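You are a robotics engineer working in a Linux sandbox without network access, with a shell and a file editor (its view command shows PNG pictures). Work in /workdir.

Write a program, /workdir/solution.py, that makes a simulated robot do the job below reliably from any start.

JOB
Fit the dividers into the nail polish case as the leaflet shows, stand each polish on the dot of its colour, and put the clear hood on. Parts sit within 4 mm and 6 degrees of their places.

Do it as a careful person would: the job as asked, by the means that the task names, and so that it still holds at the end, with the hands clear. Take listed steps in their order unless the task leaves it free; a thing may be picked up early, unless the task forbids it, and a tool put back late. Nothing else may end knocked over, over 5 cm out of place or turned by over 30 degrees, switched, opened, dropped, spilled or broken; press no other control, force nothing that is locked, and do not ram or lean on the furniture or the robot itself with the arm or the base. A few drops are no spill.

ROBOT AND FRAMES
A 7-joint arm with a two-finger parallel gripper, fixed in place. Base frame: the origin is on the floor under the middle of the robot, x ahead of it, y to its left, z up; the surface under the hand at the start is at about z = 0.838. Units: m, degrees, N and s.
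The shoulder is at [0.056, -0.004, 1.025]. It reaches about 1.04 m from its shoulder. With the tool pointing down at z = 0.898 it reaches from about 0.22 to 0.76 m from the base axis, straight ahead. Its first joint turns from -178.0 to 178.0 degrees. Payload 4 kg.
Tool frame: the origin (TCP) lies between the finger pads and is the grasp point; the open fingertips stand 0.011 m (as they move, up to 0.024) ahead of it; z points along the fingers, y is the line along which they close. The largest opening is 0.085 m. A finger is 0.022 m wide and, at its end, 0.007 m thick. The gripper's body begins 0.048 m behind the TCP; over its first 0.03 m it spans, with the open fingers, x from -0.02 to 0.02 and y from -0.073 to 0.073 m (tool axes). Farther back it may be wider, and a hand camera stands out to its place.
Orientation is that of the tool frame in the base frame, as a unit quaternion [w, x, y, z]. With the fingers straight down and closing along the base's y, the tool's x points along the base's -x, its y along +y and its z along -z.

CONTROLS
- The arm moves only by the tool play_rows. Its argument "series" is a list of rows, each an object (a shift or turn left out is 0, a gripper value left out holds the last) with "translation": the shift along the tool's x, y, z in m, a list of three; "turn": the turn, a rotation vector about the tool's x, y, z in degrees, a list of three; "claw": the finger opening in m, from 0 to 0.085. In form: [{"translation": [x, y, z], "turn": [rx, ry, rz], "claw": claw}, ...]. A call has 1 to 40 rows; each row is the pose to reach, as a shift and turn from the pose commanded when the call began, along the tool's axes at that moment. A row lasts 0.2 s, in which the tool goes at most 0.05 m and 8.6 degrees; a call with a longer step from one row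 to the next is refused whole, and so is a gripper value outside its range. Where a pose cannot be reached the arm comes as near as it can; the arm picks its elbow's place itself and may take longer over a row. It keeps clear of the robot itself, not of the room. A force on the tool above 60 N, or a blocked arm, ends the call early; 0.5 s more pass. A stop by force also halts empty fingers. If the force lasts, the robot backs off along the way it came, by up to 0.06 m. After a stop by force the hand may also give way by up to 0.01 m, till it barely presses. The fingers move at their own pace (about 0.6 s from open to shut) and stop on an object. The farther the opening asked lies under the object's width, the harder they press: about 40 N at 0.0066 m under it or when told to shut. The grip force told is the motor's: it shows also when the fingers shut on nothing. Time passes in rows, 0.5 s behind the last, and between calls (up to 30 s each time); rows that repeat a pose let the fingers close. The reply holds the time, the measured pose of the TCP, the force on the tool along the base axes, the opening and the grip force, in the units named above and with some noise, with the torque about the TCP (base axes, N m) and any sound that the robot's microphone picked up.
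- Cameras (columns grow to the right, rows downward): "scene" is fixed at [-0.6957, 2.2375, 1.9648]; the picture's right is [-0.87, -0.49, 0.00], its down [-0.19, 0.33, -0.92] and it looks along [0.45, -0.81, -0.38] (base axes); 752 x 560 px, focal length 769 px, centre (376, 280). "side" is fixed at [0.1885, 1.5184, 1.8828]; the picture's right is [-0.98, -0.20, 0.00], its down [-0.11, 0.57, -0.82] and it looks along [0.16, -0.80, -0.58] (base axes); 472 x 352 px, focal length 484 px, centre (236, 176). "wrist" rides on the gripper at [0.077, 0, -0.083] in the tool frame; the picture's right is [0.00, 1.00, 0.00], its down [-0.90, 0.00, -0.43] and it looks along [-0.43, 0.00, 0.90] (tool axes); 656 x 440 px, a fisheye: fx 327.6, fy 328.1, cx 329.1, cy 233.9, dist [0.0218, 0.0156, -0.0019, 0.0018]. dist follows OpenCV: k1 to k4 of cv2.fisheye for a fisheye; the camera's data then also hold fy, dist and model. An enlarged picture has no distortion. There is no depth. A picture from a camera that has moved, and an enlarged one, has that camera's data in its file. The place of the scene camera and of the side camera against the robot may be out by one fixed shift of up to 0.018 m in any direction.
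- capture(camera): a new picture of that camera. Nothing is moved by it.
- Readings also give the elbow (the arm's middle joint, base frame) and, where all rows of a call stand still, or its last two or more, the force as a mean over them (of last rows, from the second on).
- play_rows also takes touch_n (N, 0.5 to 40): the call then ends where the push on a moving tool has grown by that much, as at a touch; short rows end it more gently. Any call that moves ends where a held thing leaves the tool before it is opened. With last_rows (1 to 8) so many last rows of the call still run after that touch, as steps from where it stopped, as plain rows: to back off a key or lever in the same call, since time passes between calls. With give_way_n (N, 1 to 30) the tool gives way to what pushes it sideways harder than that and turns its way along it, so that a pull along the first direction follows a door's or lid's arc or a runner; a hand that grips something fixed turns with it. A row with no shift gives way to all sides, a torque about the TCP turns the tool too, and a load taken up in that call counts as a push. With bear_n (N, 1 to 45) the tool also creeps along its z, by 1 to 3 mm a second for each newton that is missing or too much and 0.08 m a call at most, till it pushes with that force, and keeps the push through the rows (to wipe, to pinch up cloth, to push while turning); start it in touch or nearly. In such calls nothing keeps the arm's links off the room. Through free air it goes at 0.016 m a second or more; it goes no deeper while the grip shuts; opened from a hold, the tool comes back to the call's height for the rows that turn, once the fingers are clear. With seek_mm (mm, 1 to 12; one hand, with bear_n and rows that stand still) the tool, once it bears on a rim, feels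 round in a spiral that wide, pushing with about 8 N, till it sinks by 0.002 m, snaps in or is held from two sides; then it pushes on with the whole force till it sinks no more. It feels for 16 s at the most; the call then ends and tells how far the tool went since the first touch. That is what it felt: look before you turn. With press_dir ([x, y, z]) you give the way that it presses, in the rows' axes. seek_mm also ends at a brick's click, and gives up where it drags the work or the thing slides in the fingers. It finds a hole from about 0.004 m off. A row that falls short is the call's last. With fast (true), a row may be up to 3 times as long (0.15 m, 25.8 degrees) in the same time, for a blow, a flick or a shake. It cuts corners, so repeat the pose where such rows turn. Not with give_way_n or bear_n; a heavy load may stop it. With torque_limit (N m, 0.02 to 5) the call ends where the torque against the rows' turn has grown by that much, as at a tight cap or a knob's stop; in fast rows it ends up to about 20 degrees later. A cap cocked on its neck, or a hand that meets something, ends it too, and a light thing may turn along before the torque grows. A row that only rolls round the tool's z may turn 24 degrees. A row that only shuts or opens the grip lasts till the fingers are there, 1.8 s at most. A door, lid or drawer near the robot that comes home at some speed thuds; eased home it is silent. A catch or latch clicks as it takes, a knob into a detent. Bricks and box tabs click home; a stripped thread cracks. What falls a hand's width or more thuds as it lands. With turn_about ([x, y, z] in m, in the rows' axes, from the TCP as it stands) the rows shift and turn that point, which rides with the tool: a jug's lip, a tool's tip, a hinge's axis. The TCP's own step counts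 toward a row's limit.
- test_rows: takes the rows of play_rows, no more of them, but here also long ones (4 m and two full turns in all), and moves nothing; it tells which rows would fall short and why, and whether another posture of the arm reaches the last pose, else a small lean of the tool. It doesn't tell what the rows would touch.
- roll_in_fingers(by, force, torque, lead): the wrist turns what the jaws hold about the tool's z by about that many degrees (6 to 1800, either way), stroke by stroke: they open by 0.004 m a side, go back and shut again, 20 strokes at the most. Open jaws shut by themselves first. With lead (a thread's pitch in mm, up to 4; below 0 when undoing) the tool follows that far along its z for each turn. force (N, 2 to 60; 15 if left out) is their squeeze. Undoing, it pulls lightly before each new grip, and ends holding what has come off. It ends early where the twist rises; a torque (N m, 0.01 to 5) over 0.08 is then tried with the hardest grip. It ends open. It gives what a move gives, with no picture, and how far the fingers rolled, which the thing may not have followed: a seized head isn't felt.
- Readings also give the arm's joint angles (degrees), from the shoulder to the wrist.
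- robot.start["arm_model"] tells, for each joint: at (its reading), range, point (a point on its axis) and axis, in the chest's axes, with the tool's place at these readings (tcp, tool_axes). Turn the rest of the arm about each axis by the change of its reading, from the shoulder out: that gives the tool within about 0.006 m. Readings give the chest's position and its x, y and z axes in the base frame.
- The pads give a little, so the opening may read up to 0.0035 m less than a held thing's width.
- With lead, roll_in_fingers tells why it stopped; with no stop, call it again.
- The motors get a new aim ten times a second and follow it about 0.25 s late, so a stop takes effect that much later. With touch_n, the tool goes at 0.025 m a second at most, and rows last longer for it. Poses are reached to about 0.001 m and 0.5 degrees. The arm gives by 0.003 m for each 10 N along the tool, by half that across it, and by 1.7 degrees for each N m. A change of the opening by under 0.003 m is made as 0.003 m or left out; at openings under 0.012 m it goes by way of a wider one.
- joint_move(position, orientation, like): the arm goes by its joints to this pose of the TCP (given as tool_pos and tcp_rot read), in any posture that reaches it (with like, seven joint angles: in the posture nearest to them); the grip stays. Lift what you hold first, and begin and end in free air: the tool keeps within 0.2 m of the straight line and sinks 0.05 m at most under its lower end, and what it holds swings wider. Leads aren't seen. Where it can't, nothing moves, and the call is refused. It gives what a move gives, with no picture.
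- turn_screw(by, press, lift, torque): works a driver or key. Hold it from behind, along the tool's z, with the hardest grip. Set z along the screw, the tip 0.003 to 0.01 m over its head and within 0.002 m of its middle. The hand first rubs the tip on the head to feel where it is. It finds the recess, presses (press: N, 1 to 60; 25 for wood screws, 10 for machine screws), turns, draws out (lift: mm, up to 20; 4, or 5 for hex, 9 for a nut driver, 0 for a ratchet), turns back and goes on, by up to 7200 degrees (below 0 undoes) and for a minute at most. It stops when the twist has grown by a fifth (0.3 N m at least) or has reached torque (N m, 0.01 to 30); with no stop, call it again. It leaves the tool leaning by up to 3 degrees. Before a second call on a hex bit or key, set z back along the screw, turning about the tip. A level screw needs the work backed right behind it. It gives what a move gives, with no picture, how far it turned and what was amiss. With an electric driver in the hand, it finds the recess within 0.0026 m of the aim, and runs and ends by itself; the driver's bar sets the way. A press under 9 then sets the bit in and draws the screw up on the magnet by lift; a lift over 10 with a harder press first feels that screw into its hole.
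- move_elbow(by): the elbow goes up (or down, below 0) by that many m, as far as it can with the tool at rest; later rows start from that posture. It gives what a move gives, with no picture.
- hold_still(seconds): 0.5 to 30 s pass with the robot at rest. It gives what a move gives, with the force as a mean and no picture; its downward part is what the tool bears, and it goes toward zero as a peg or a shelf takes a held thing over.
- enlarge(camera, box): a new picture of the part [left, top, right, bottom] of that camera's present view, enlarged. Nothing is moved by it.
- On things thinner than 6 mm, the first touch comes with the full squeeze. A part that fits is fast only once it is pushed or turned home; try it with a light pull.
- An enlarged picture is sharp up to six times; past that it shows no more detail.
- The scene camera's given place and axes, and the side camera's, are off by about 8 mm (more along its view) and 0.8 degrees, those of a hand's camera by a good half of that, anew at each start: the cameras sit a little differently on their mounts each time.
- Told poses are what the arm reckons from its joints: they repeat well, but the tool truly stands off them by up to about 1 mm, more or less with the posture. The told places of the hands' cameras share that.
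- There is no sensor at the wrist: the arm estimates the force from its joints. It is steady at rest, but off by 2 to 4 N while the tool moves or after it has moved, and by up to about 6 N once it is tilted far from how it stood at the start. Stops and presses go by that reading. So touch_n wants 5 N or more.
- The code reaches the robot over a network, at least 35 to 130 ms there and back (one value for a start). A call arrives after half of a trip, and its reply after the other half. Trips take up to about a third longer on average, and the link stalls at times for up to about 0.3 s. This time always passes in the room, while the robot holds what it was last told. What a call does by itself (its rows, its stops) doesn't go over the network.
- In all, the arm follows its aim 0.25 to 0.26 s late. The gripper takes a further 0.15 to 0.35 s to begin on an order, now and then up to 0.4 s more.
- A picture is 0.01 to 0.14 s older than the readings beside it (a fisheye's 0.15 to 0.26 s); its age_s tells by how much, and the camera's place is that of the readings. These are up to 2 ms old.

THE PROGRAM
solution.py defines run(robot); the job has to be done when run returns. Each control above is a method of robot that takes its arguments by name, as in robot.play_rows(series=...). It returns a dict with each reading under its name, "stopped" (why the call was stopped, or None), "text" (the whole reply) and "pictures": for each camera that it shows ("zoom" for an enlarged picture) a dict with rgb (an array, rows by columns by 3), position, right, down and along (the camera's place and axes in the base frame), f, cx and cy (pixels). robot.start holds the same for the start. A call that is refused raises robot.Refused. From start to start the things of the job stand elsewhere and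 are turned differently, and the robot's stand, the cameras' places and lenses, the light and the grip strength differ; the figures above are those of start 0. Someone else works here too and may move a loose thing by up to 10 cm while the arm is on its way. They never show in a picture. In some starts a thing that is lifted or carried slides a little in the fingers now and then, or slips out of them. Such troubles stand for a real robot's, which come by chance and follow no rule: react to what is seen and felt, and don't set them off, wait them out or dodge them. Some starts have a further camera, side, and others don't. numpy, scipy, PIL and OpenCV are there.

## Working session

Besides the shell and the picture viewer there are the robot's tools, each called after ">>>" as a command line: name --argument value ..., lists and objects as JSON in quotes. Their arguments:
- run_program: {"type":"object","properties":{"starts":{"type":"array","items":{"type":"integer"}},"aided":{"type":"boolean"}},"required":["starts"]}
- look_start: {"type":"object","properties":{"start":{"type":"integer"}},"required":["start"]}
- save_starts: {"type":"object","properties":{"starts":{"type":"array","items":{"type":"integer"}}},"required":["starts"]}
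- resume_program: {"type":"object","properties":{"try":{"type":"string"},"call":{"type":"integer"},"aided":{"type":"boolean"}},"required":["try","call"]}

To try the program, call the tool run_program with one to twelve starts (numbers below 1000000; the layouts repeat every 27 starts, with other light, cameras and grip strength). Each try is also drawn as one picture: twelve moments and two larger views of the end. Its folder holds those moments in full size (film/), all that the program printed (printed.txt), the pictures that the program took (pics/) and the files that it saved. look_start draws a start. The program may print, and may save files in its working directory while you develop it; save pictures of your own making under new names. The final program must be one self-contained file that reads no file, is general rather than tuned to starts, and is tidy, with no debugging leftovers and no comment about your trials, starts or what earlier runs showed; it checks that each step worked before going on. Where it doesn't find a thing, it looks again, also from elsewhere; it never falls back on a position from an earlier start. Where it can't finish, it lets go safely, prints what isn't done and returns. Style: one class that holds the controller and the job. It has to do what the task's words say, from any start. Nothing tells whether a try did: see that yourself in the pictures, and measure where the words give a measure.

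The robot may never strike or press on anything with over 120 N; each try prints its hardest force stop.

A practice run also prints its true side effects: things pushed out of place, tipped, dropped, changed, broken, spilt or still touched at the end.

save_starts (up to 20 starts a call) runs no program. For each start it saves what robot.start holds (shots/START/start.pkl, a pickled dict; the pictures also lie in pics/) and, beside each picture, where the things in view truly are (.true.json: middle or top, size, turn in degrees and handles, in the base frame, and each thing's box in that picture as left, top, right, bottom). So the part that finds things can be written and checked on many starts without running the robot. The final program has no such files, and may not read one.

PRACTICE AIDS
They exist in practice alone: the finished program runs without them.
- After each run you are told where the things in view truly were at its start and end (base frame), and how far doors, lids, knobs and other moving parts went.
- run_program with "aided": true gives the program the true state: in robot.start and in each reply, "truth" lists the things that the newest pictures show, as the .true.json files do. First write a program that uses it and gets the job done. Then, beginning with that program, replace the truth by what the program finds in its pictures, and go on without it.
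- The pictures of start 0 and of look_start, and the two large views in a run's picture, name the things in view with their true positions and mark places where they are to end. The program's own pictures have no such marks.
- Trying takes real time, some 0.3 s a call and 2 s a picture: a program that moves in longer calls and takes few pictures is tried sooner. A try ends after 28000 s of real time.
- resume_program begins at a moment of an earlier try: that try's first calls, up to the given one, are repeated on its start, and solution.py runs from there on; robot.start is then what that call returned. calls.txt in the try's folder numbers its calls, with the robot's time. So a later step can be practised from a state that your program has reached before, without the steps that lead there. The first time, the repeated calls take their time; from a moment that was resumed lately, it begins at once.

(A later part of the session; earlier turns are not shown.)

>>> run_program --starts '[135,136,137,138,140,141,142,144]' --aided true

```text
start 135: the program ran to its end; ended at 647 s after 251 calls; force stops 0; side effects: none; picture: runs/024_start135/film.png
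truly, at the start (base frame, m): nail polish case middle [0.583, -0.1, 0.861], turned -91.0 degrees; long grey divider middle [0.551, -0.233, 0.863], turned -6.0 degrees; short brown divider middle [0.543, -0.309, 0.863], turned -6.0 degrees; long grey divider middle [0.547, -0.271, 0.863], turned -6.0 degrees; short brown divider middle [0.539, -0.346, 0.863], turned -6.0 degrees; blue nail polish middle [0.448, 0.278, 0.852], turned 87.0 degrees; yellow nail polish middle [0.456, 0.219, 0.852], turned 90.0 degrees; pink nail polish middle [0.595, 0.189, 0.882], turned 45.0 degrees; teal nail polish middle [0.531, 0.098, 0.882], turned -63.0 degrees; red nail polish middle [0.45, 0.158, 0.852], turned -86.0 degrees; white nail polish middle [0.674, 0.156, 0.882], turned 102.0 degrees; purple nail polish middle [0.681, 0.077, 0.882], turned 11.0 degrees; orange nail polish middle [0.595, 0.056, 0.882], turned 26.0 degrees; green nail polish middle [0.598, 0.134, 0.882], turned 121.0 degrees; clear hood middle [0.528, -0.446, 0.898], turned -96.0 degrees; divider board middle [0.537, -0.368, 0.848], turned -96.0 degrees
truly, at the end (base frame, m): nail polish case middle [0.583, -0.1, 0.861], turned -91.0 degrees; long grey divider middle [0.603, -0.101, 0.867], turned -91.0 degrees; short brown divider middle [0.543, -0.309, 0.863], turned -6.0 degrees; long grey divider middle [0.548, -0.095, 0.87], turned -92.0 degrees; short brown divider middle [0.539, -0.347, 0.863], turned -6.0 degrees; blue nail polish middle [0.448, 0.278, 0.852], turned 87.0 degrees; yellow nail polish middle [0.456, 0.219, 0.852], turned 90.0 degrees; pink nail polish middle [0.595, 0.189, 0.882], turned 45.0 degrees; teal nail polish middle [0.531, 0.098, 0.882], turned -63.0 degrees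; red nail polish middle [0.45, 0.158, 0.852], turned -86.0 degrees; white nail polish middle [0.674, 0.156, 0.882], turned 102.0 degrees; purple nail polish middle [0.681, 0.077, 0.882], turned 11.0 degrees; orange nail polish middle [0.595, 0.056, 0.882], turned 26.0 degrees; green nail polish middle [0.598, 0.134, 0.882], turned 121.0 degrees; clear hood middle [0.528, -0.446, 0.898], turned -96.0 degrees; tea tree oil bottle middle [0.907, -0.08, 1.282], turned -103.0 degrees
truly, parts that move: wax warmer dial turns from 0 (shut) to 180 (open) degrees: 0 at the start, 0 to 0 on the way, 0 at the end; straightener jaw turns from 0 (shut) to 8 (open) degrees: 8 at the start, 8 to 8 on the way, 8 at the end; steamer nozzle turns from 0 (shut) to 30 (open) degrees: -0 at the start, -0 to -0 on the way, -0 at the end; make-up mirror head turns from 0 (shut) to 25 (open) degrees: 0 at the start, 0 to 0 on the way, 0 at the end
Trouble: the grey 2 part slipped out of the fingers
Trouble: the fingers cannot get at the grey 2 part
Trouble: the fingers cannot get at the grey 2 part
Trouble: the fingers cannot get at the grey 2 part
Not done: grey 2, brown 1, brown 2, teal, blue, purple, green, white, pink, yellow, orange, red, hood

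start 136: the program ran to its end; ended at 788 s after 399 calls; force stops 0; side effects: none; picture: runs/024_start136/film.png
truly, at the start (base frame, m): nail polish case middle [0.402, 0.385, 0.861], turned -36.0 degrees; long grey divider middle [0.518, 0.3, 0.863], turned 45.0 degrees; short brown divider middle [0.571, 0.246, 0.863], turned 45.0 degrees; long grey divider middle [0.545, 0.273, 0.863], turned 45.0 degrees; short brown divider middle [0.598, 0.219, 0.863], turned 45.0 degrees; blue nail polish middle [0.237, 0.625, 0.882], turned -142.0 degrees; yellow nail polish middle [0.191, 0.457, 0.852], turned 133.0 degrees; pink nail polish middle [0.155, 0.486, 0.852], turned 134.0 degrees; teal nail polish middle [0.389, 0.557, 0.882], turned -97.0 degrees; red nail polish middle [0.291, 0.45, 0.882], turned -134.0 degrees; white nail polish middle [0.166, 0.697, 0.882], turned -45.0 degrees; purple nail polish middle [0.305, 0.617, 0.882], turned -120.0 degrees; orange nail polish middle [0.26, 0.574, 0.882], turned 138.0 degrees; green nail polish middle [0.251, 0.686, 0.882], turned 67.0 degrees; clear hood middle [0.669, 0.148, 0.898], turned -45.0 degrees; divider board middle [0.614, 0.203, 0.848], turned -45.0 degrees
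truly, at the end (base frame, m): nail polish case middle [0.402, 0.385, 0.861], turned -36.0 degrees; long grey divider middle [0.414, 0.401, 0.867], turned -36.0 degrees; short brown divider middle [0.421, 0.371, 0.867], turned 54.0 degrees; long grey divider middle [0.39, 0.368, 0.867], turned -37.0 degrees; short brown divider middle [0.384, 0.399, 0.867], turned 54.0 degrees; blue nail polish middle [0.237, 0.625, 0.882], turned -142.0 degrees; yellow nail polish middle [0.191, 0.457, 0.852], turned 133.0 degrees; pink nail polish middle [0.155, 0.486, 0.852], turned 134.0 degrees; teal nail polish middle [0.389, 0.557, 0.882], turned -97.0 degrees; red nail polish middle [0.291, 0.45, 0.882], turned -134.0 degrees; white nail polish middle [0.166, 0.697, 0.882], turned -45.0 degrees; purple nail polish middle [0.305, 0.617, 0.882], turned -120.0 degrees; orange nail polish middle [0.26, 0.574, 0.882], turned 138.0 degrees; green nail polish middle [0.251, 0.686, 0.882], turned 67.0 degrees; clear hood middle [0.562, -0.05, 0.89], turned -45.0 degrees; wax warmer dial middle [0.357, 0.654, 0.878], turned to 0.0 degrees (shut 0.0, open 180.0)
truly, parts that move: wax warmer dial turns from 0 (shut) to 180 (open) degrees: 0 at the start, 0 to 0 on the way, 0 at the end; straightener jaw turns from 0 (shut) to 8 (open) degrees: 8 at the start, 8 to 8 on the way, 8 at the end; steamer nozzle turns from 0 (shut) to 30 (open) degrees: -0 at the start, -0 to -0 on the way, -0 at the end; make-up mirror head turns from 0 (shut) to 25 (open) degrees: 0 at the start, 0 to 0 on the way, 0 at the end; hair straightener switch slides from 0 (shut) to 10 (open) mm: 0 at the start, 0 to 0 on the way, 0 at the end; nail drawer slides from 0 (shut) to 360 (open) mm: 0 at the start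, 0 to 0 on the way, 0 at the end
Trouble: the grey 1 part slipped out of the fingers
Trouble: the brown 2 part slipped out of the fingers
Trouble: the brown 2 part does not go in
The case is assembled.

start 137: the program ran to its end; ended at 998 s after 409 calls; force stops 0; side effects: none; picture: runs/024_start137/film.png
truly, at the start (base frame, m): nail polish case middle [0.477, 0.418, 0.861], turned -45.0 degrees; long grey divider middle [0.594, 0.332, 0.863], turned 40.0 degrees; short brown divider middle [0.643, 0.274, 0.863], turned 40.0 degrees; long grey divider middle [0.618, 0.303, 0.863], turned 40.0 degrees; short brown divider middle [0.668, 0.245, 0.863], turned 40.0 degrees; blue nail polish middle [0.193, 0.669, 0.882], turned -81.0 degrees; yellow nail polish middle [0.256, 0.64, 0.882], turned 117.0 degrees; pink nail polish middle [0.355, 0.687, 0.882], turned -10.0 degrees; teal nail polish middle [0.429, 0.576, 0.882], turned -133.0 degrees; red nail polish middle [0.362, 0.482, 0.882], turned -45.0 degrees; white nail polish middle [0.288, 0.546, 0.882], turned 95.0 degrees; purple nail polish middle [0.387, 0.622, 0.882], turned 116.0 degrees; orange nail polish middle [0.377, 0.555, 0.882], turned -32.0 degrees; green nail polish middle [0.236, 0.728, 0.882], turned 61.0 degrees; clear hood middle [0.732, 0.169, 0.898], turned -50.0 degrees
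truly, at the end (base frame, m): nail polish case middle [0.477, 0.418, 0.861], turned -45.0 degrees; long grey divider middle [0.491, 0.433, 0.867], turned -45.0 degrees; short brown divider middle [0.754, 0.308, 0.857], turned 11.0 degrees; long grey divider middle [0.463, 0.404, 0.867], turned -45.0 degrees; short brown divider middle [0.715, 0.263, 0.863], turned 28.0 degrees; blue nail polish middle [0.193, 0.669, 0.882], turned -81.0 degrees; yellow nail polish middle [0.256, 0.64, 0.882], turned 117.0 degrees; pink nail polish middle [0.355, 0.687, 0.882], turned -10.0 degrees; teal nail polish middle [0.429, 0.576, 0.882], turned -133.0 degrees; red nail polish middle [0.362, 0.482, 0.882], turned -45.0 degrees; white nail polish middle [0.288, 0.546, 0.882], turned 95.0 degrees; purple nail polish middle [0.387, 0.622, 0.882], turned 116.0 degrees; orange nail polish middle [0.377, 0.555, 0.882], turned -32.0 degrees; clear hood middle [0.543, 0.06, 0.89], turned -50.0 degrees; divider board middle [0.725, 0.244, 0.848], turned -62.0 degrees; hair straightener switch middle [0.722, 0.453, 0.846], slid to 0.0 (shut 0.0, open 0.01)
truly, parts that move: wax warmer dial turns from 0 (shut) to 180 (open) degrees: 0 at the start, 0 to 0 on the way, 0 at the end; straightener jaw turns from 0 (shut) to 8 (open) degrees: 8 at the start, 8 to 8 on the way, 8 at the end; steamer nozzle turns from 0 (shut) to 30 (open) degrees: -0 at the start, -0 to -0 on the way, -0 at the end; make-up mirror head turns from 0 (shut) to 25 (open) degrees: 0 at the start, 0 to 0 on the way, 0 at the end; hair straightener switch slides from 0 (shut) to 10 (open) mm: 0 at the start, 0 to 0 on the way, 0 at the end
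Trouble: the grey 2 part slipped out of the fingers
Trouble: the brown 1 part slipped out of the fingers
Trouble: the fingers missed the brown 1 part
Trouble: the fingers cannot get at the brown 1 part
Trouble: the arm fell short
Not done: brown 1, brown 2, teal, blue, purple, green, white, pink, yellow, orange, red, hood

start 138: the program ran to its end; ended at 1004 s after 424 calls; force stops 0; side effects: none; picture: runs/024_start138/film.png
truly, at the start (base frame, m): nail polish case middle [0.367, 0.434, 0.861], turned -43.0 degrees; long grey divider middle [0.437, 0.309, 0.863], turned 50.0 degrees; short brown divider middle [0.496, 0.261, 0.863], turned 50.0 degrees; long grey divider middle [0.466, 0.285, 0.863], turned 50.0 degrees; short brown divider middle [0.525, 0.237, 0.863], turned 50.0 degrees; blue nail polish middle [0.068, 0.683, 0.882], turned 59.0 degrees; yellow nail polish middle [0.153, 0.494, 0.852], turned 137.0 degrees; pink nail polish middle [0.129, 0.76, 0.882], turned 47.0 degrees; teal nail polish middle [0.355, 0.598, 0.882], turned 67.0 degrees; red nail polish middle [0.26, 0.496, 0.882], turned 137.0 degrees; white nail polish middle [0.202, 0.641, 0.882], turned 35.0 degrees; purple nail polish middle [0.151, 0.703, 0.882], turned 165.0 degrees; orange nail polish middle [0.235, 0.688, 0.882], turned 56.0 degrees; green nail polish middle [0.313, 0.636, 0.882], turned 6.0 degrees; clear hood middle [0.602, 0.173, 0.898], turned -40.0 degrees; polish board middle [0.212, 0.643, 0.842], turned -45.0 degrees
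truly, at the end (base frame, m): nail polish case middle [0.367, 0.434, 0.861], turned -43.0 degrees; long grey divider middle [0.381, 0.449, 0.867], turned 137.0 degrees; short brown divider middle [0.496, 0.261, 0.863], turned 50.0 degrees; long grey divider middle [0.54, -0.164, 0.922], turned 139.0 degrees; short brown divider middle [0.525, 0.237, 0.863], turned 50.0 degrees; blue nail polish middle [0.068, 0.683, 0.882], turned 59.0 degrees; yellow nail polish middle [0.153, 0.494, 0.852], turned 137.0 degrees; pink nail polish middle [0.129, 0.76, 0.882], turned 47.0 degrees; teal nail polish middle [0.355, 0.598, 0.882], turned 67.0 degrees; red nail polish middle [0.26, 0.496, 0.882], turned 137.0 degrees; white nail polish middle [0.202, 0.641, 0.882], turned 35.0 degrees; purple nail polish middle [0.151, 0.703, 0.882], turned 165.0 degrees; orange nail polish middle [0.235, 0.688, 0.882], turned 56.0 degrees; green nail polish middle [0.313, 0.636, 0.882], turned 6.0 degrees; clear hood middle [0.58, -0.116, 0.89], turned -41.0 degrees; divider board middle [0.542, 0.223, 0.848], turned -40.0 degrees
truly, parts that move: wax warmer dial turns from 0 (shut) to 180 (open) degrees: 0 at the start, 0 to 0 on the way, 0 at the end; straightener jaw turns from 0 (shut) to 8 (open) degrees: 8 at the start, 8 to 8 on the way, 8 at the end; steamer nozzle turns from 0 (shut) to 30 (open) degrees: -0 at the start, -0 to -0 on the way, -0 at the end; make-up mirror head turns from 0 (shut) to 25 (open) degrees: 0 at the start, 0 to 0 on the way, 0 at the end; hair straightener switch slides from 0 (shut) to 10 (open) mm: 0 at the start, 0 to 0 on the way, 0 at the end; hair drawer slides from 0 (shut) to 360 (open) mm: 0 at the start, 0 to 0 on the way, 0 at the end
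Trouble: the grey 2 part slipped out of the fingers
Trouble: the grey 2 part could not be fitted
Trouble: the grey 2 part is not where it should be
Trouble: the grey 2 part is not in sight
Not done: grey 2, brown 1, brown 2, teal, blue, purple, green, white, pink, yellow, orange, red, hood

start 140: the program ran to its end; ended at 532 s after 267 calls; force stops 0; side effects: none; picture: runs/024_start140/film.png
truly, at the start (base frame, m): nail polish case middle [0.55, 0.05, 0.861], turned -90.0 degrees; long grey divider middle [0.505, -0.096, 0.863], turned 11.0 degrees; short brown divider middle [0.519, -0.17, 0.863], turned 11.0 degrees; long grey divider middle [0.512, -0.133, 0.863], turned 11.0 degrees; short brown divider middle [0.526, -0.208, 0.863], turned 11.0 degrees; blue nail polish middle [0.422, 0.44, 0.852], turned 90.0 degrees; yellow nail polish middle [0.405, 0.374, 0.852], turned -89.0 degrees; pink nail polish middle [0.628, 0.448, 0.882], turned -125.0 degrees; teal nail polish middle [0.628, 0.38, 0.882], turned -166.0 degrees; red nail polish middle [0.507, 0.229, 0.882], turned -19.0 degrees; white nail polish middle [0.591, 0.165, 0.882], turned 119.0 degrees; purple nail polish middle [0.515, 0.315, 0.882], turned 55.0 degrees; orange nail polish middle [0.629, 0.232, 0.882], turned 126.0 degrees; green nail polish middle [0.612, 0.321, 0.882], turned -18.0 degrees; clear hood middle [0.544, -0.306, 0.898], turned -79.0 degrees; polish board middle [0.555, 0.305, 0.842], turned -90.0 degrees
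truly, at the end (base frame, m): nail polish case middle [0.55, 0.05, 0.861], turned -90.0 degrees; long grey divider middle [0.57, 0.05, 0.867], turned 90.0 degrees; short brown divider middle [0.55, 0.027, 0.867], turned 0.0 degrees; long grey divider middle [0.53, 0.05, 0.867], turned 90.0 degrees; short brown divider middle [0.551, 0.073, 0.867], turned 0.0 degrees; blue nail polish middle [0.422, 0.44, 0.852], turned 90.0 degrees; yellow nail polish middle [0.405, 0.374, 0.852], turned -89.0 degrees; pink nail polish middle [0.628, 0.448, 0.882], turned -125.0 degrees; teal nail polish middle [0.628, 0.38, 0.882], turned -166.0 degrees; red nail polish middle [0.507, 0.229, 0.882], turned -19.0 degrees; white nail polish middle [0.591, 0.165, 0.882], turned 119.0 degrees; purple nail polish middle [0.515, 0.315, 0.882], turned 55.0 degrees; orange nail polish middle [0.629, 0.232, 0.882], turned 126.0 degrees; green nail polish middle [0.612, 0.321, 0.882], turned -18.0 degrees; clear hood middle [0.324, -0.335, 0.89], turned -80.0 degrees; straightener jaw middle [0.75, -0.021, 0.886], turned to 8.0 degrees (shut 0.0, open 8.0)
truly, parts that move: wax warmer dial turns from 0 (shut) to 180 (open) degrees: 0 at the start, 0 to 0 on the way, 0 at the end; straightener jaw turns from 0 (shut) to 8 (open) degrees: 8 at the start, 8 to 8 on the way, 8 at the end; steamer nozzle turns from 0 (shut) to 30 (open) degrees: -0 at the start, -0 to -0 on the way, -0 at the end; make-up mirror head turns from 0 (shut) to 25 (open) degrees: 0 at the start, 0 to 0 on the way, 0 at the end
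Trouble: the grey 2 part slipped out of the fingers
Trouble: the brown 1 part slipped out of the fingers
The case is assembled.

start 141: the program ran to its end; ended at 545 s after 260 calls; force stops 0; side effects: none; picture: runs/024_start141/film.png
truly, at the start (base frame, m): nail polish case middle [0.467, 0.401, 0.861], turned -45.0 degrees; long grey divider middle [0.548, 0.279, 0.863], turned 48.0 degrees; short brown divider middle [0.604, 0.228, 0.863], turned 48.0 degrees; long grey divider middle [0.576, 0.254, 0.863], turned 48.0 degrees; short brown divider middle [0.632, 0.203, 0.863], turned 48.0 degrees; blue nail polish middle [0.337, 0.676, 0.882], turned 118.0 degrees; yellow nail polish middle [0.372, 0.478, 0.882], turned 109.0 degrees; pink nail polish middle [0.253, 0.744, 0.882], turned 112.0 degrees; teal nail polish middle [0.199, 0.634, 0.882], turned 107.0 degrees; red nail polish middle [0.346, 0.551, 0.882], turned -138.0 degrees; white nail polish middle [0.228, 0.583, 0.882], turned -146.0 degrees; purple nail polish middle [0.292, 0.635, 0.882], turned -94.0 degrees; orange nail polish middle [0.432, 0.562, 0.882], turned -111.0 degrees; green nail polish middle [0.378, 0.641, 0.882], turned 41.0 degrees; clear hood middle [0.706, 0.135, 0.898], turned -42.0 degrees; divider board middle [0.649, 0.188, 0.848], turned -42.0 degrees
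truly, at the end (base frame, m): nail polish case middle [0.467, 0.401, 0.861], turned -45.0 degrees; long grey divider middle [0.481, 0.415, 0.867], turned -45.0 degrees; short brown divider middle [0.484, 0.385, 0.867], turned 45.0 degrees; long grey divider middle [0.453, 0.387, 0.867], turned -45.0 degrees; short brown divider middle [0.451, 0.418, 0.867], turned 45.0 degrees; blue nail polish middle [0.337, 0.676, 0.882], turned 118.0 degrees; yellow nail polish middle [0.372, 0.478, 0.882], turned 109.0 degrees; pink nail polish middle [0.253, 0.744, 0.882], turned 112.0 degrees; teal nail polish middle [0.199, 0.634, 0.882], turned 107.0 degrees; red nail polish middle [0.346, 0.551, 0.882], turned -138.0 degrees; white nail polish middle [0.228, 0.583, 0.882], turned -146.0 degrees; purple nail polish middle [0.292, 0.635, 0.882], turned -94.0 degrees; orange nail polish middle [0.432, 0.562, 0.882], turned -111.0 degrees; green nail polish middle [0.378, 0.641, 0.882], turned 41.0 degrees; clear hood middle [0.603, -0.027, 0.89], turned -42.0 degrees; wax warmer dial middle [0.427, 0.654, 0.878], turned to 0.0 degrees (shut 0.0, open 180.0)
truly, parts that move: wax warmer dial turns from 0 (shut) to 180 (open) degrees: 0 at the start, 0 to 0 on the way, 0 at the end; straightener jaw turns from 0 (shut) to 8 (open) degrees: 8 at the start, 8 to 8 on the way, 8 at the end; steamer nozzle turns from 0 (shut) to 30 (open) degrees: -0 at the start, -0 to -0 on the way, -0 at the end; make-up mirror head turns from 0 (shut) to 25 (open) degrees: 0 at the start, 0 to 0 on the way, 0 at the end
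Trouble: the grey 1 part slipped out of the fingers
Trouble: the brown 2 part slipped out of the fingers
The case is assembled.

start 142: the program ran to its end; ended at 849 s after 387 calls; force stops 0; side effects: none; picture: runs/024_start142/film.png
truly, at the start (base frame, m): nail polish case middle [0.541, 0.05, 0.861], turned -92.0 degrees; long grey divider middle [0.604, -0.132, 0.863], turned 3.0 degrees; short brown divider middle [0.608, -0.208, 0.863], turned 3.0 degrees; long grey divider middle [0.606, -0.17, 0.863], turned 3.0 degrees; short brown divider middle [0.61, -0.245, 0.863], turned 3.0 degrees; blue nail polish middle [0.407, 0.308, 0.852], turned -95.0 degrees; yellow nail polish middle [0.478, 0.187, 0.882], turned -74.0 degrees; pink nail polish middle [0.53, 0.335, 0.882], turned -55.0 degrees; teal nail polish middle [0.472, 0.358, 0.882], turned 79.0 degrees; red nail polish middle [0.628, 0.193, 0.882], turned -136.0 degrees; white nail polish middle [0.515, 0.251, 0.882], turned -65.0 degrees; purple nail polish middle [0.57, 0.259, 0.882], turned -52.0 degrees; orange nail polish middle [0.618, 0.351, 0.882], turned -1.0 degrees; green nail polish middle [0.624, 0.284, 0.882], turned -112.0 degrees; clear hood middle [0.615, -0.345, 0.898], turned -87.0 degrees; make-up sponge middle [0.474, -0.437, 0.857]
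truly, at the end (base frame, m): nail polish case middle [0.541, 0.05, 0.861], turned -92.0 degrees; long grey divider middle [0.562, 0.05, 0.867], turned 88.0 degrees; short brown divider middle [0.541, 0.027, 0.867], turned -2.0 degrees; long grey divider middle [0.522, 0.051, 0.867], turned 88.0 degrees; short brown divider middle [0.542, 0.074, 0.867], turned 178.0 degrees; blue nail polish middle [0.407, 0.308, 0.852], turned -95.0 degrees; yellow nail polish middle [0.478, 0.187, 0.882], turned -74.0 degrees; pink nail polish middle [0.53, 0.335, 0.882], turned -55.0 degrees; teal nail polish middle [0.472, 0.358, 0.882], turned 79.0 degrees; red nail polish middle [0.628, 0.193, 0.882], turned -136.0 degrees; white nail polish middle [0.515, 0.251, 0.882], turned -65.0 degrees; purple nail polish middle [0.57, 0.259, 0.882], turned -52.0 degrees; orange nail polish middle [0.618, 0.351, 0.882], turned -1.0 degrees; green nail polish middle [0.624, 0.284, 0.882], turned -112.0 degrees; clear hood middle [0.38, -0.291, 0.89], turned -88.0 degrees; wax warmer dial middle [0.665, 0.26, 0.878], turned to 0.0 degrees (shut 0.0, open 180.0)
truly, parts that move: straightener jaw turns from 0 (shut) to 8 (open) degrees: 8 at the start, 8 to 8 on the way, 8 at the end; wax warmer dial turns from 0 (shut) to 180 (open) degrees: 0 at the start, 0 to 0 on the way, 0 at the end; steamer nozzle turns from 0 (shut) to 30 (open) degrees: -0 at the start, -0 to -0 on the way, -0 at the end; make-up mirror head turns from 0 (shut) to 25 (open) degrees: 0 at the start, 0 to 0 on the way, 0 at the end; hair straightener switch slides from 0 (shut) to 10 (open) mm: 0 at the start, 0 to 0 on the way, 0 at the end; hair drawer slides from 0 (shut) to 360 (open) mm: 0 at the start, 0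 to 0 on the way, 0 at the end
Trouble: the grey 1 part slipped out of the fingers
Trouble: the fingers missed the grey 1 part
Trouble: the brown 2 part slipped out of the fingers
The case is assembled.

start 144: the program ran to its end; ended at 649 s after 302 calls; force stops 0; side effects: none; picture: runs/024_start144/film.png
truly, at the start (base frame, m): nail polish case middle [0.498, 0.01, 0.861], turned -91.0 degrees; long grey divider middle [0.481, -0.121, 0.863], turned -1.0 degrees; short brown divider middle [0.479, -0.197, 0.863], turned -1.0 degrees; long grey divider middle [0.48, -0.159, 0.863], turned -1.0 degrees; short brown divider middle [0.478, -0.235, 0.863], turned -1.0 degrees; blue nail polish middle [0.49, 0.373, 0.882], turned -87.0 degrees; yellow nail polish middle [0.407, 0.314, 0.852], turned -88.0 degrees; pink nail polish middle [0.521, 0.286, 0.882], turned 109.0 degrees; teal nail polish middle [0.511, 0.136, 0.882], turned -165.0 degrees; red nail polish middle [0.588, 0.268, 0.882], turned 165.0 degrees; white nail polish middle [0.553, 0.377, 0.882], turned -87.0 degrees; purple nail polish middle [0.516, 0.206, 0.882], turned -11.0 degrees; orange nail polish middle [0.628, 0.212, 0.882], turned 60.0 degrees; green nail polish middle [0.6, 0.369, 0.882], turned 177.0 degrees; clear hood middle [0.476, -0.335, 0.898], turned -91.0 degrees; polish board middle [0.555, 0.257, 0.842], turned -87.0 degrees
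truly, at the end (base frame, m): nail polish case middle [0.498, 0.01, 0.861], turned -91.0 degrees; long grey divider middle [0.518, 0.01, 0.867], turned 89.0 degrees; short brown divider middle [0.497, -0.013, 0.867], turned -1.0 degrees; long grey divider middle [0.478, 0.011, 0.867], turned 89.0 degrees; short brown divider middle [0.499, 0.033, 0.867], turned -1.0 degrees; blue nail polish middle [0.49, 0.373, 0.882], turned -87.0 degrees; yellow nail polish middle [0.407, 0.314, 0.852], turned -88.0 degrees; pink nail polish middle [0.521, 0.286, 0.882], turned 109.0 degrees; teal nail polish middle [0.511, 0.136, 0.882], turned -165.0 degrees; red nail polish middle [0.588, 0.268, 0.882], turned 165.0 degrees; white nail polish middle [0.553, 0.377, 0.882], turned -87.0 degrees; purple nail polish middle [0.516, 0.206, 0.882], turned -11.0 degrees; orange nail polish middle [0.628, 0.212, 0.882], turned 60.0 degrees; green nail polish middle [0.6, 0.369, 0.882], turned 177.0 degrees; clear hood middle [0.31, -0.349, 0.89], turned -91.0 degrees; wax warmer dial middle [0.665, 0.21, 0.878], turned to 0.0 degrees (shut 0.0, open 180.0)
truly, parts that move: wax warmer dial turns from 0 (shut) to 180 (open) degrees: 0 at the start, 0 to 0 on the way, 0 at the end; straightener jaw turns from 0 (shut) to 8 (open) degrees: 8 at the start, 8 to 8 on the way, 8 at the end; steamer nozzle turns from 0 (shut) to 30 (open) degrees: -0 at the start, -0 to -0 on the way, -0 at the end; make-up mirror head turns from 0 (shut) to 25 (open) degrees: 0 at the start, 0 to 0 on the way, 0 at the end
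Trouble: the grey 1 part slipped out of the fingers
Trouble: the brown 1 part slipped out of the fingers
The case is assembled.
```

```bash
cd /workdir; cat lg.sh; for s in 135 137 138; do echo == $s; grep -vE '^\[[0-9]+\]    play|route|candidate' runs/024_start$s/log.txt | awk '/LOST/{f=1} f' | cut -c1-210 | head -70; done
```

```text
#!/bin/bash
# lg.sh run pattern before after
grep -n "" runs/$1/log.txt | sed 's/stopped in row \([0-9]*\): the force on the tool changed.*/TOUCH \1/; s/; the commanded pose.*//' | grep -E -B${3:-0} -A${4:-0} "$2" | cut -d: -f2- | cut -c1-190
== 135
[85] LOST grey 2 [563.5 -98.9 961.2] yaw -91.1 tilt [0.  0.3] None
[85] TROUBLE the grey 2 part slipped out of the fingers 
[97]    straighten [-12.   2.  20.  86.  -1.  72.   2.]
[118] search case 0.8217 [584.2 -99.  850. ] yaw -91.2 tilt [-0. -0.]
[119] case again 0.7479 d[ 0.4 -0.7  0. ] r[0.  0.  0.1] [583.5 -99.4 850. ] yaw -91.1 tilt [ 0. -0.]
[124] case again 0.8032 d[-0.3 -0.1  0. ] r[ 0.  0. -0.] [583.4 -99.1 850. ] yaw -91.2 tilt [ 0. -0.]
[124] hood 0.7504 [ 528.4 -445.3  844.9] yaw 83.8 tilt [-0.   0.1]
[124] grey []
[124] brown [0.74, 0.59, 0.3, 0.07]
[130]   inspected 0.3334 [674.6 157.2 844.8] yaw 0.0 tilt [ 0. -0.]
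[130] stray grey 2 [(0.02, array([0.624, 0.406, 0.939])), (0.52, array([ 0.566, -0.081,  0.872])), (0.03, array([ 0.463, -0.446,  0.905]))]
[136] near grey 2 [ 0.549 -0.081  0.872] 0.4358 [565.1 -81.7 871.5] yaw -91.3 tilt [ -0.8 -57.3]
[136] SHOVE grey 2 [550.    1.4 914.4] yaw -91.3 tilt [-0.  0.] [-0.002 -0.11   0.   ] 1.0
[146]    straighten [-31.   3.   8.  85.  -0.  72.   0.]
[149] near grey 2 [ 0.545 -0.192  0.872] 0.4344 [565.  -94.7 868.7] yaw 88.2 tilt [ -1.4 -57.3]
[149] TROUBLE the fingers cannot get at the grey 2 part 
[181] search case 0.7797 [584.  -99.2 850. ] yaw -91.4 tilt [-0. -0.]
[182] case again 0.743 d[ 0.3 -0.6  0. ] r[0.  0.  0.2] [583.4 -99.5 850. ] yaw -91.2 tilt [ 0. -0.]
[187] case again 0.7962 d[-0.3  0.1  0. ] r[0. 0. 0.] [583.5 -99.2 850. ] yaw -91.2 tilt [ 0. -0.]
[187] hood 0.6916 [ 528.8 -445.3  844.6] yaw 84.2 tilt [-0.   0.1]
[187] grey []
[187] brown [0.77, 0.58, 0.32, 0.09]
[193]   inspected 0.3126 [674.  156.7 844.7] yaw -0.0 tilt [-0. -0.]
[193] stray grey 2 [(0.01, array([0.53 , 0.39 , 0.873])), (0.52, array([ 0.565, -0.094,  0.87 ])), (0.01, array([ 0.513, -0.517,  0.847]))]
[199] near grey 2 [ 0.548 -0.094  0.87 ] 0.4004 [565.  -94.9 868.2] yaw 88.1 tilt [ -1.8 -57.3]
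[199] TROUBLE the fingers cannot get at the grey 2 part 
[231] search case 0.7683 [584.3 -98.9 850. ] yaw -91.4 tilt [-0. -0.]
[232] case again 0.7427 d[ 0.3 -0.7  0. ] r[0.  0.  0.2] [583.6 -99.2 850. ] yaw -91.2 tilt [ 0. -0.]
[237] case again 0.8003 d[ 0.   0.1 -0. ] r[ 0.  0. -0.] [583.7 -99.2 850. ] yaw -91.2 tilt [ 0. -0.]
[237] hood 0.7311 [ 528.6 -445.4  844.9] yaw 83.9 tilt [-0.   0.1]
[237] grey []
[237] brown [0.77, 0.54, 0.31, 0.09]
[243]   inspected 0.3023 [673.8 156.6 844.7] yaw 0.0 tilt [ 0. -0.]
[243] stray grey 2 [(0.01, array([0.631, 0.394, 0.915])), (0.54, array([ 0.565, -0.094,  0.87 ])), (0.03, array([ 0.516, -0.55 ,  0.843]))]
[249] near grey 2 [ 0.548 -0.094  0.87 ] 0.4064 [564.7 -94.6 869.6] yaw -91.9 tilt [ -1.6 -57.3]
[249] TROUBLE the fingers cannot get at the grey 2 part 
== 137
[86] LOST grey 2 [584.7 331.1 958.5] yaw 20.7 tilt [0.3 0.4] None
[86] TROUBLE the grey 2 part slipped out of the fingers 
[100]    straighten [16. 12.  1. 74.  0. 74.  0.]
[119] search case 1.2029 [477.5 419.1 850. ] yaw -45.2 tilt [ 0. -0.]
[120] case again 0.8358 d[ 0.3 -0.8  0. ] r[ 0.  -0.   0.3] [477.1 418.3 850. ] yaw -44.9 tilt [ 0. -0.]
[125] case again 0.8996 d[-0.   0.2  0. ] r[0. 0. 0.] [477.2 418.5 850. ] yaw -44.9 tilt [ 0. -0.]
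[125] hood 0.5287 [731.8 169.3 845.7] yaw 130.2 tilt [-0.  -0.1]
[125] grey [0.8, 0.45, 0.16]
[125] brown [0.63, 0.62, 0.09, 0.08]
[131]   inspected 0.5723 [288.5 546.3 847.5] yaw 0.0 tilt [0. 0.]
[131] PLAN grey 2 seat m24.4 e2.04 w4 lean 1>0 q7 10>-89 [0.    0.    0.075]
[133] again grey 2 0.93 1.0 d[ 0.1 -0.7  0. ] r[0.6 0.  0.5] [618.2 302.7 846. ] yaw 40.4 tilt [-0.1 -0.1]
[140] in hand grey 2 0.8277 d[-0.8 -0.  -0.5] r[-0.   0.1 -0. ] [462.8 405.1 926.3] yaw -44.7 tilt [-0.1  0.1]
[141] case again 0.8575 d[-0.4  0.2  0. ] r[0. 0. 0.] [477.  418.9 850. ] yaw -44.9 tilt [0. 0.]
[144] lowered 0.0004
[148] case again 0.8846 d[-0.1 -0.   0. ] r[0. 0. 0.] [476.9 419.  850. ] yaw -44.8 tilt [0. 0.]
[149] again grey 2 0.8222 1.0 d[ 0.2 -0.2 -0. ] r[-0.2  0.  -0.3] [462.8 404.5 850. ] yaw -45.1 tilt [-0.1  0.1]
[149] SEAT grey 2 0.25
[149] PLAN brown 1 seat m23.5 e1.19 w4 lean 0>0 q7 15>2 [0.    0.    0.075]
[151] again brown 1 0.9107 1.0 d[ 0.1 -0.9 -0. ] r[ 0.1 -0.   0.1] [642.8 273.7 845.9] yaw 40.2 tilt [0.4 0.3]
[154] FUSE brown 1 11
[157] LOST brown 1 [588.7 330.3 963.5] yaw 42.2 tilt [-0.4 -0. ] None
[157] TROUBLE the brown 1 part slipped out of the fingers 
[189] search case 1.1723 [477.5 419.6 850. ] yaw -45.0 tilt [ 0. -0.]
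[190] case again 0.8331 d[ 0.4 -0.7  0. ] r[0.  0.  0.2] [477.3 418.8 850. ] yaw -44.9 tilt [ 0. -0.]
[195] case again 0.9019 d[ 0.2 -0.1  0. ] r[ 0.  0. -0.] [477.3 418.6 850. ] yaw -44.9 tilt [ 0. -0.]
[195] hood 0.5671 [732.1 169.4 846. ] yaw 130.2 tilt [ 0.  -0.1]
[195] brown [0.43, 0.23, 0.08, 0.08, 0.05]
[201]   inspected 0.5695 [288.3 546.5 847.3] yaw -0.0 tilt [-0. -0.]
[201] stray brown 1 [(0.07, array([0.437, 0.405, 0.915])), (0.13, array([0.655, 0.252, 0.891])), (0.42, array([0.641, 0.275, 0.86 ]))]
[207] near brown 1 [0.651 0.262 0.863] 0.0695 [667.3 244.3 866.2] yaw -139.9 tilt [-13.3 -10.8]
[213] near brown 1 [0.477 0.419 0.85 ] 0.0256 [393.  502.3 897.7] yaw 90.1 tilt [-23.2 -24.3]
[219] near brown 1 [0.611 0.312 0.838] 0.2295 [640.5 275.1 861.1] yaw -139.9 tilt [43.8 36.9]
[219] PLAN hood [541.9  59.4 838. ] yaw 130.2 tilt [0. 0.] m23.7 e1.98 w24 lean 10>10 q7 -4>4 [0.   0.   0.09]
[221] again hood 0.6912 1.0 d[-0.4  0.4  0.1] r[ 0. -0.  0.] [732.  168.8 846. ] yaw 130.2 tilt [ 0.  -0.1]
[228] in hand hood 0.6425 d[ 0.  -0.2  0.6] r[ 0.1 -0.1 -0.1] [541.6  59.5 927.4] yaw -49.7 tilt [-0.1  0.2]
[231] lowered -0.0003
[235] again hood 0.8092 1.0 d[ 0.  -0.5  0.2] r[ 0. -0.  0.] [542.3  59.7 838.2] yaw 130.3 tilt [-0.  0.]
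[235] PLAN brown 1 [507.1 101.3 918.9] yaw -139.7 tilt [-43.7 -37. ] m19.1 e0.34 w34 lean 1>0 q7 16>-154 [-0.    -0.002  0.12 ]
[237] again brown 1 0.9132 1.0 d[-0.   0.7  0.1] r[-0.1  0.  -1.4] [640.6 275.  860.5] yaw -139.9 tilt [43.8 36.9]
[239] BUMP [651.9 261.6 901.3] yaw 40.0 tilt [-0.1 -1.1]
[240] PLAN brown 1 [507.1 101.3 918.9] yaw -139.7 tilt [-43.7 -37. ] m18.1 e0.34 w34 lean 1>0 q7 17>-155 [ 0.002 -0.     0.12 ]
[242] again brown 1 0.9333 1.0 d[-0.3 -0.1  0.2] r[ 0.3  0.1 -0.8] [641.  275.1 860.6] yaw -139.9 tilt [43.8 36.9]
[244] BUMP [631.  242.7 900.9] yaw 40.0 tilt [ 0.9 -1.4]
[245] SHOVE brown 1 [593.4 212.8 885.9] yaw 40.1 tilt [-0.  0.] [ 0.084  0.071 -0.   ] 0.733
[257] near brown 1 [0.736 0.333 0.86 ] 0.317 [657.8 289.4 860.5] yaw -139.7 tilt [42.8 37.6]
[257] PLAN brown 1 [507.1 101.3 918.9] yaw -139.7 tilt [-43.7 -37. ] m24.3 e0.34 w34 lean 11>0 q7 21>-151 [-0.007 -0.023  0.118]
[259] again brown 1 0.8357 1.0 d[0.1 0.8 0.1] r[ 0.8 -0.  -0.1] [657.9 289.4 859.7] yaw -139.7 tilt [42.9 37.6]
[263] TROUBLE the fingers missed the brown 1 part 
[277]    straighten [15. 13.  0. 74.  0. 74.  0.]
[296] search case 1.171 [477.7 419.1 850. ] yaw -45.2 tilt [ 0. -0.]
[297] case again 0.8285 d[ 0.  -0.5  0. ] r[0.  0.  0.2] [477.4 418.7 850. ] yaw -44.9 tilt [ 0. -0.]
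[302] case again 0.8766 d[-0.1 -0.4  0. ] r[0. 0. 0.] [477.1 418.5 850. ] yaw -44.9 tilt [0. 0.]
[302] hood 0.6074 [542.3  60.2 838.4] yaw 130.0 tilt [-0. -0.]
[302] brown [0.35, 0.26, 0.1, 0.06, 0.06]
[308]   inspected 0.5688 [288.4 546.4 847.5] yaw -0.0 tilt [ 0. -0.]
[308] stray brown 1 [(0.05, array([0.429, 0.406, 0.901])), (0.12, array([0.67 , 0.244, 0.869])), (0.39, array([0.658, 0.289, 0.86 ]))]
[314] near brown 1 [0.669 0.278 0.854] 0.483 [658.  287.4 865.8] yaw 46.3 tilt [33.3 35.9]
[314] stray brown 2 [(0.05, array([0.429, 0.406, 0.901])), (0.35, array([0.668, 0.244, 0.845])), (0.24, array([0.666, 0.248, 0.844]))]
[320] near brown 2 [0.667 0.245 0.862] 0.2779 [666.6 245.5 845.6] yaw 40.4 tilt [ 0.5 -0.3]
[320] SHOVE brown 1 [608.2 229.1 885.7] yaw 46.3 tilt [-0.  0.] [0.076 0.08  0.   ] 0.6691
[328]    straighten [34. 27. -1. 52.  1. 81. -0.]
[333] near brown 1 [0.744 0.356 0.857] 0.4945 [662.3 292.7 865.7] yaw 43.3 tilt [35.8 33.3]
[333] SHOVE brown 1 [604.7 242.1 887.5] yaw 133.3 tilt [-0.  0.] [0.08  0.075 0.   ] 0.9736
[337] BUMP [651.4 284.7 888.9] yaw 133.3 tilt [ 0.2 -0.3]
[345] near brown 1 [0.719 0.325 0.857] 0.6244 [695.9 313.6 866.7] yaw -166.7 tilt [44.7 11.2]
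[345] TROUBLE the fingers cannot get at the brown 1 part 
[377] search case 1.1746 [477.7 419.4 850. ] yaw -45.1 tilt [ 0. -0.]
[378] case again 0.8269 d[ 0.5 -0.8  0. ] r[0.  0.  0.2] [477.5 418.5 850. ] yaw -44.9 tilt [ 0. -0.]
[383] case again 0.8716 d[-0.5 -0.   0. ] r[0. 0. 0.] [477.1 418.9 850. ] yaw -44.9 tilt [0. 0.]
== 138
[86] LOST grey 2 [428.5 341.6 959. ] yaw 83.5 tilt [0.8 0.8] None
[86] TROUBLE the grey 2 part slipped out of the fingers 
[118] search case 1.174 [366.9 435.7 850. ] yaw -43.4 tilt [ 0. -0.]
[119] case again 0.8965 d[ 0.5 -0.9  0. ] r[ 0.  -0.   0.2] [366.6 434.7 850. ] yaw -43.2 tilt [ 0. -0.]
[124] case again 0.9784 d[ 0.4  0.3 -0. ] r[ 0.  0. -0.] [367.1 434.6 850. ] yaw -43.2 tilt [ 0. -0.]
[124] hood 0.7857 [602.1 173.8 845.6] yaw 140.0 tilt [-0.1 -0.1]
[124] grey []
[124] brown [0.76, 0.73, 0.1, 0.05]
[130]   inspected 0.4185 [202.2 641.  846.5] yaw 0.0 tilt [-0.  0.]
[130] stray grey 2 [(0.01, array([-0.043,  0.76 ,  0.838])), (0.2, array([0.43 , 0.317, 0.854])), (0.17, array([0.431, 0.316, 0.852]))]
[136] near grey 2 [0.418 0.327 0.847] 0.4417 [430.7 316.1 852.6] yaw 50.4 tilt [-33.7 -40.7]
[136] SHOVE grey 2 [358.7 264.6 869.8] yaw 50.4 tilt [-0.  0.] [0.07  0.085 0.   ] 1.0
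[148] near grey 2 [0.488 0.411 0.846] 0.3647 [488.1 400.6 848.1] yaw 48.3 tilt [-37.1 -41.6]
[148] SHOVE grey 2 [418.8 347.7 868. ] yaw 138.3 tilt [-0.  0.] [0.047 0.052 0.   ] 1.0
[160] near grey 2 [0.522 0.464 0.844] 0.3992 [506.8 420.5 839.3] yaw 47.0 tilt [-39.  -41.9]
[160] PLAN grey 2 [572.8 139.  926.3] yaw -40.0 tilt [ 43.9 -36.8] m22.6 e0.34 w34 lean 0>0 q7 2>125 [-0.    0.    0.12]
[162] again grey 2 0.8981 1.0 d[ 0.7 -0.1 -0.1] r[ 0.  -0.3  0. ] [507.3 420.9 840.1] yaw 47.3 tilt [-38.9 -42.1]
[169] in hand grey 2 0.8503 d[ 0.2 -0.3  0.7] r[ 0.  -0.7 -0.2] [ 572.5  138.7 1000.6] yaw 140.0 tilt [ 43.9 -36.8]
[172] lowered 0.0033
[176] again grey 2 0.76 1.0 d[ 0.6  0.3 -1.1] r[-0.  0.  0.] [574.  139.5 926.6] yaw -39.9 tilt [ 43.9 -36.8]
[176] PLAN hood [486.2  28.  838. ] yaw 140.0 tilt [0. 0.] m21.9 e3.00 w24 lean 0>0 q7 -12>1 [0.   0.   0.09]
[178] again hood 0.6053 1.0 d[-0.1  0.3  0.1] r[ 0.  -0.   0.4] [602.1 173.5 845.7] yaw 140.4 tilt [-0.1 -0.1]
[185] in hand hood 0.6691 d[ 0.5 -0.3 -1. ] r[ 0.  -0.3 -0. ] [486.1  28.6 928.9] yaw -39.9 tilt [0.  0.4]
[188] lowered 0.0011
[192] again hood 0.636 1.0 d[ 0.1 -0.2  0. ] r[ 0. -0. -0.] [486.2  28.3 838. ] yaw 140.0 tilt [0. 0.]
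[192] PLAN hood [486.2  28.  838. ] yaw 140.0 tilt [0. 0.] m22.5 e3.00 w24 lean 0>0 q7 1>1 [0.   0.   0.09]
[194] again hood 0.6449 1.0 d[ 0.2 -0.2  0.1] r[ 0. -0. -0.] [486.2  28.5 838.1] yaw 140.0 tilt [0. 0.]
[201] in hand hood 0.664 d[ 0.4 -0.2 -0.6] r[ 0.  0. -0.] [486.4  28.8 928.7] yaw -39.9 tilt [ 0.2 -0.1]
[204] lowered 0.0004
[208] again hood 0.6162 1.0 d[ 0.2 -0.5  0.1] r[ 0.  -0.  -0.1] [486.4  28.5 838.1] yaw 139.9 tilt [0. 0.]
[208] PLAN hood [486.2  28.  838. ] yaw 139.9 tilt [0. 0.] m22.5 e3.00 w24 lean 0>0 q7 1>1 [0.   0.   0.09]
[210] again hood 0.632 1.0 d[-0.1  0.   0.1] r[ 0. -0.  0.] [486.4  28.4 838.2] yaw 139.9 tilt [0. 0.]
[217] in hand hood 0.6677 d[ 0.4 -0.3 -0.7] r[ 0.1 -0.2 -0.1] [486.2  27.8 928.4] yaw -39.7 tilt [-0.1  0.3]
[220] lowered 0.0012
[224] again hood 0.6256 1.0 d[ 0.1 -0.   0.1] r[-0. -0.  0.] [486.2  28.1 838.1] yaw 139.9 tilt [0. 0.]
[224] PLAN hood [486.2  28.  838. ] yaw 139.9 tilt [0. 0.] m22.5 e3.00 w24 lean 0>0 q7 1>1 [0.   0.   0.09]
[226] again hood 0.6536 1.0 d[-0.  -0.2  0.1] r[ 0. -0. -0.] [486.3  28.3 838.2] yaw 139.9 tilt [0. 0.]
[233] in hand hood 0.6713 d[ 0.3 -0.3 -1. ] r[ 0.1 -0.2  0. ] [485.4  28.9 928.6] yaw -40.5 tilt [0.1 0.5]
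[236] lowered 0.001
[240] again hood 0.6354 1.0 d[ 0.  -0.2  0.1] r[ 0. -0.  0.] [486.4  28.2 838.1] yaw 139.9 tilt [0. 0.]
[240] PLAN hood [486.2  28.  838. ] yaw 139.9 tilt [0. 0.] m22.5 e3.00 w24 lean 0>0 q7 1>1 [0.   0.   0.09]
[242] again hood 0.6398 1.0 d[-0.1  0.   0.1] r[ 0. -0.  0.] [486.4  28.1 838.2] yaw 139.9 tilt [0. 0.]
[249] in hand hood 0.6799 d[ 0.3 -0.2 -0.7] r[ 0.  -0.3  0. ] [486.3  28.8 929.2] yaw -40.0 tilt [0.1 0.3]
[252] lowered 0.001
[256] again hood 0.6364 1.0 d[ 0.3 -0.3  0.1] r[ 0. -0. -0.] [486.2  28.4 838.1] yaw 139.9 tilt [0. 0.]
[256] PLAN hood [486.2  28.  838. ] yaw 139.9 tilt [0. 0.] m22.5 e3.00 w24 lean 0>0 q7 1>1 [0.   0.   0.09]
[258] again hood 0.6502 1.0 d[ 0.2 -0.4  0.1] r[ 0. -0.  0.] [486.3  28.8 838.2] yaw 139.9 tilt [0. 0.]
[265] in hand hood 0.6674 d[ 0.3 -0.2 -0.6] r[ 0.   0.1 -0. ] [486.2  28.4 928.7] yaw -40.0 tilt [-0.1 -0. ]
[268] lowered 0.0007
[272] again hood 0.6281 1.0 d[ 0.2 -0.1  0.1] r[ 0. -0. -0.] [486.1  28.3 838.1] yaw 139.8 tilt [0. 0.]
[272] PLAN hood [486.2  28.  838. ] yaw 139.8 tilt [0. 0.] m22.5 e3.00 w24 lean 0>0 q7 1>1 [0.   0.   0.09]
[274] again hood 0.6412 1.0 d[-0.2 -0.2  0.1] r[ 0. -0.  0.] [486.4  28.4 838.2] yaw 139.9 tilt [0. 0.]
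[281] in hand hood 0.6703 d[ 0.3 -0.3 -0.4] r[ 0.1 -0.1 -0. ] [486.2  28.3 927.8] yaw -40.0 tilt [-0.2  0.2]
[284] lowered 0.0006
[288] again hood 0.6404 1.0 d[-0.3  0.1  0.1] r[ 0. -0.  0.] [486.3  27.7 838.1] yaw 139.9 tilt [0. 0.]
[288] TROUBLE the grey 2 part could not be fitted 
[320] search case 1.193 [366.7 435.5 850. ] yaw -43.4 tilt [ 0. -0.]
[321] case again 0.8966 d[ 0.6 -0.7  0. ] r[ 0.  -0.   0.3] [366.6 434.6 850. ] yaw -43.1 tilt [ 0. -0.]
[326] case again 0.9775 d[-0.1  0.1 -0. ] r[ 0.  0. -0.] [366.6 434.7 850. ] yaw -43.1 tilt [ 0. -0.]
[326] hood 0.6592 [485.9  27.2 838.4] yaw 139.8 tilt [ 0.  -0.1]
[326] grey []
[326] brown [0.74, 0.69, 0.27, 0.1, 0.09, 0.07, 0.04]
[332]   inspected 0.4112 [202.1 640.9 846.9] yaw 0.0 tilt [-0.  0.]
[332] stray grey 2 [(0.01, array([-0.045,  0.763,  0.836])), (0.0, array([0.37 , 0.392, 0.852])), (0.13, array([ 0.458, -0.005,  0.918]))]
[336]    straighten [-1.  8.  4. 79. -1. 73.  1.]
[339] near grey 2 [ 0.449 -0.015  0.928] 0.4365 [457.9  -7.1 920.2] yaw 139.6 tilt [ 43.6 -37.1]
[339] PLAN hood [ 579.5 -116.2  838. ] yaw 139.8 tilt [0. 0.] m21.9 e1.95 w24 lean 0>0 q7 -28>-12 [0.   0.   0.09]
[341] again hood 0.6891 1.0 d[-0.1 -0.6  0.1] r[ 0.  -0.   0.1] [486.3  27.6 838.5] yaw 139.9 tilt [ 0.  -0.1]
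[348] in hand hood 0.7329 d[ 0.3  0.  -0.5] r[-0.  -0.1  0. ] [ 579.9 -116.1  928.1] yaw -40.3 tilt [-0.  -0.2]
[351] lowered 0.0012
```

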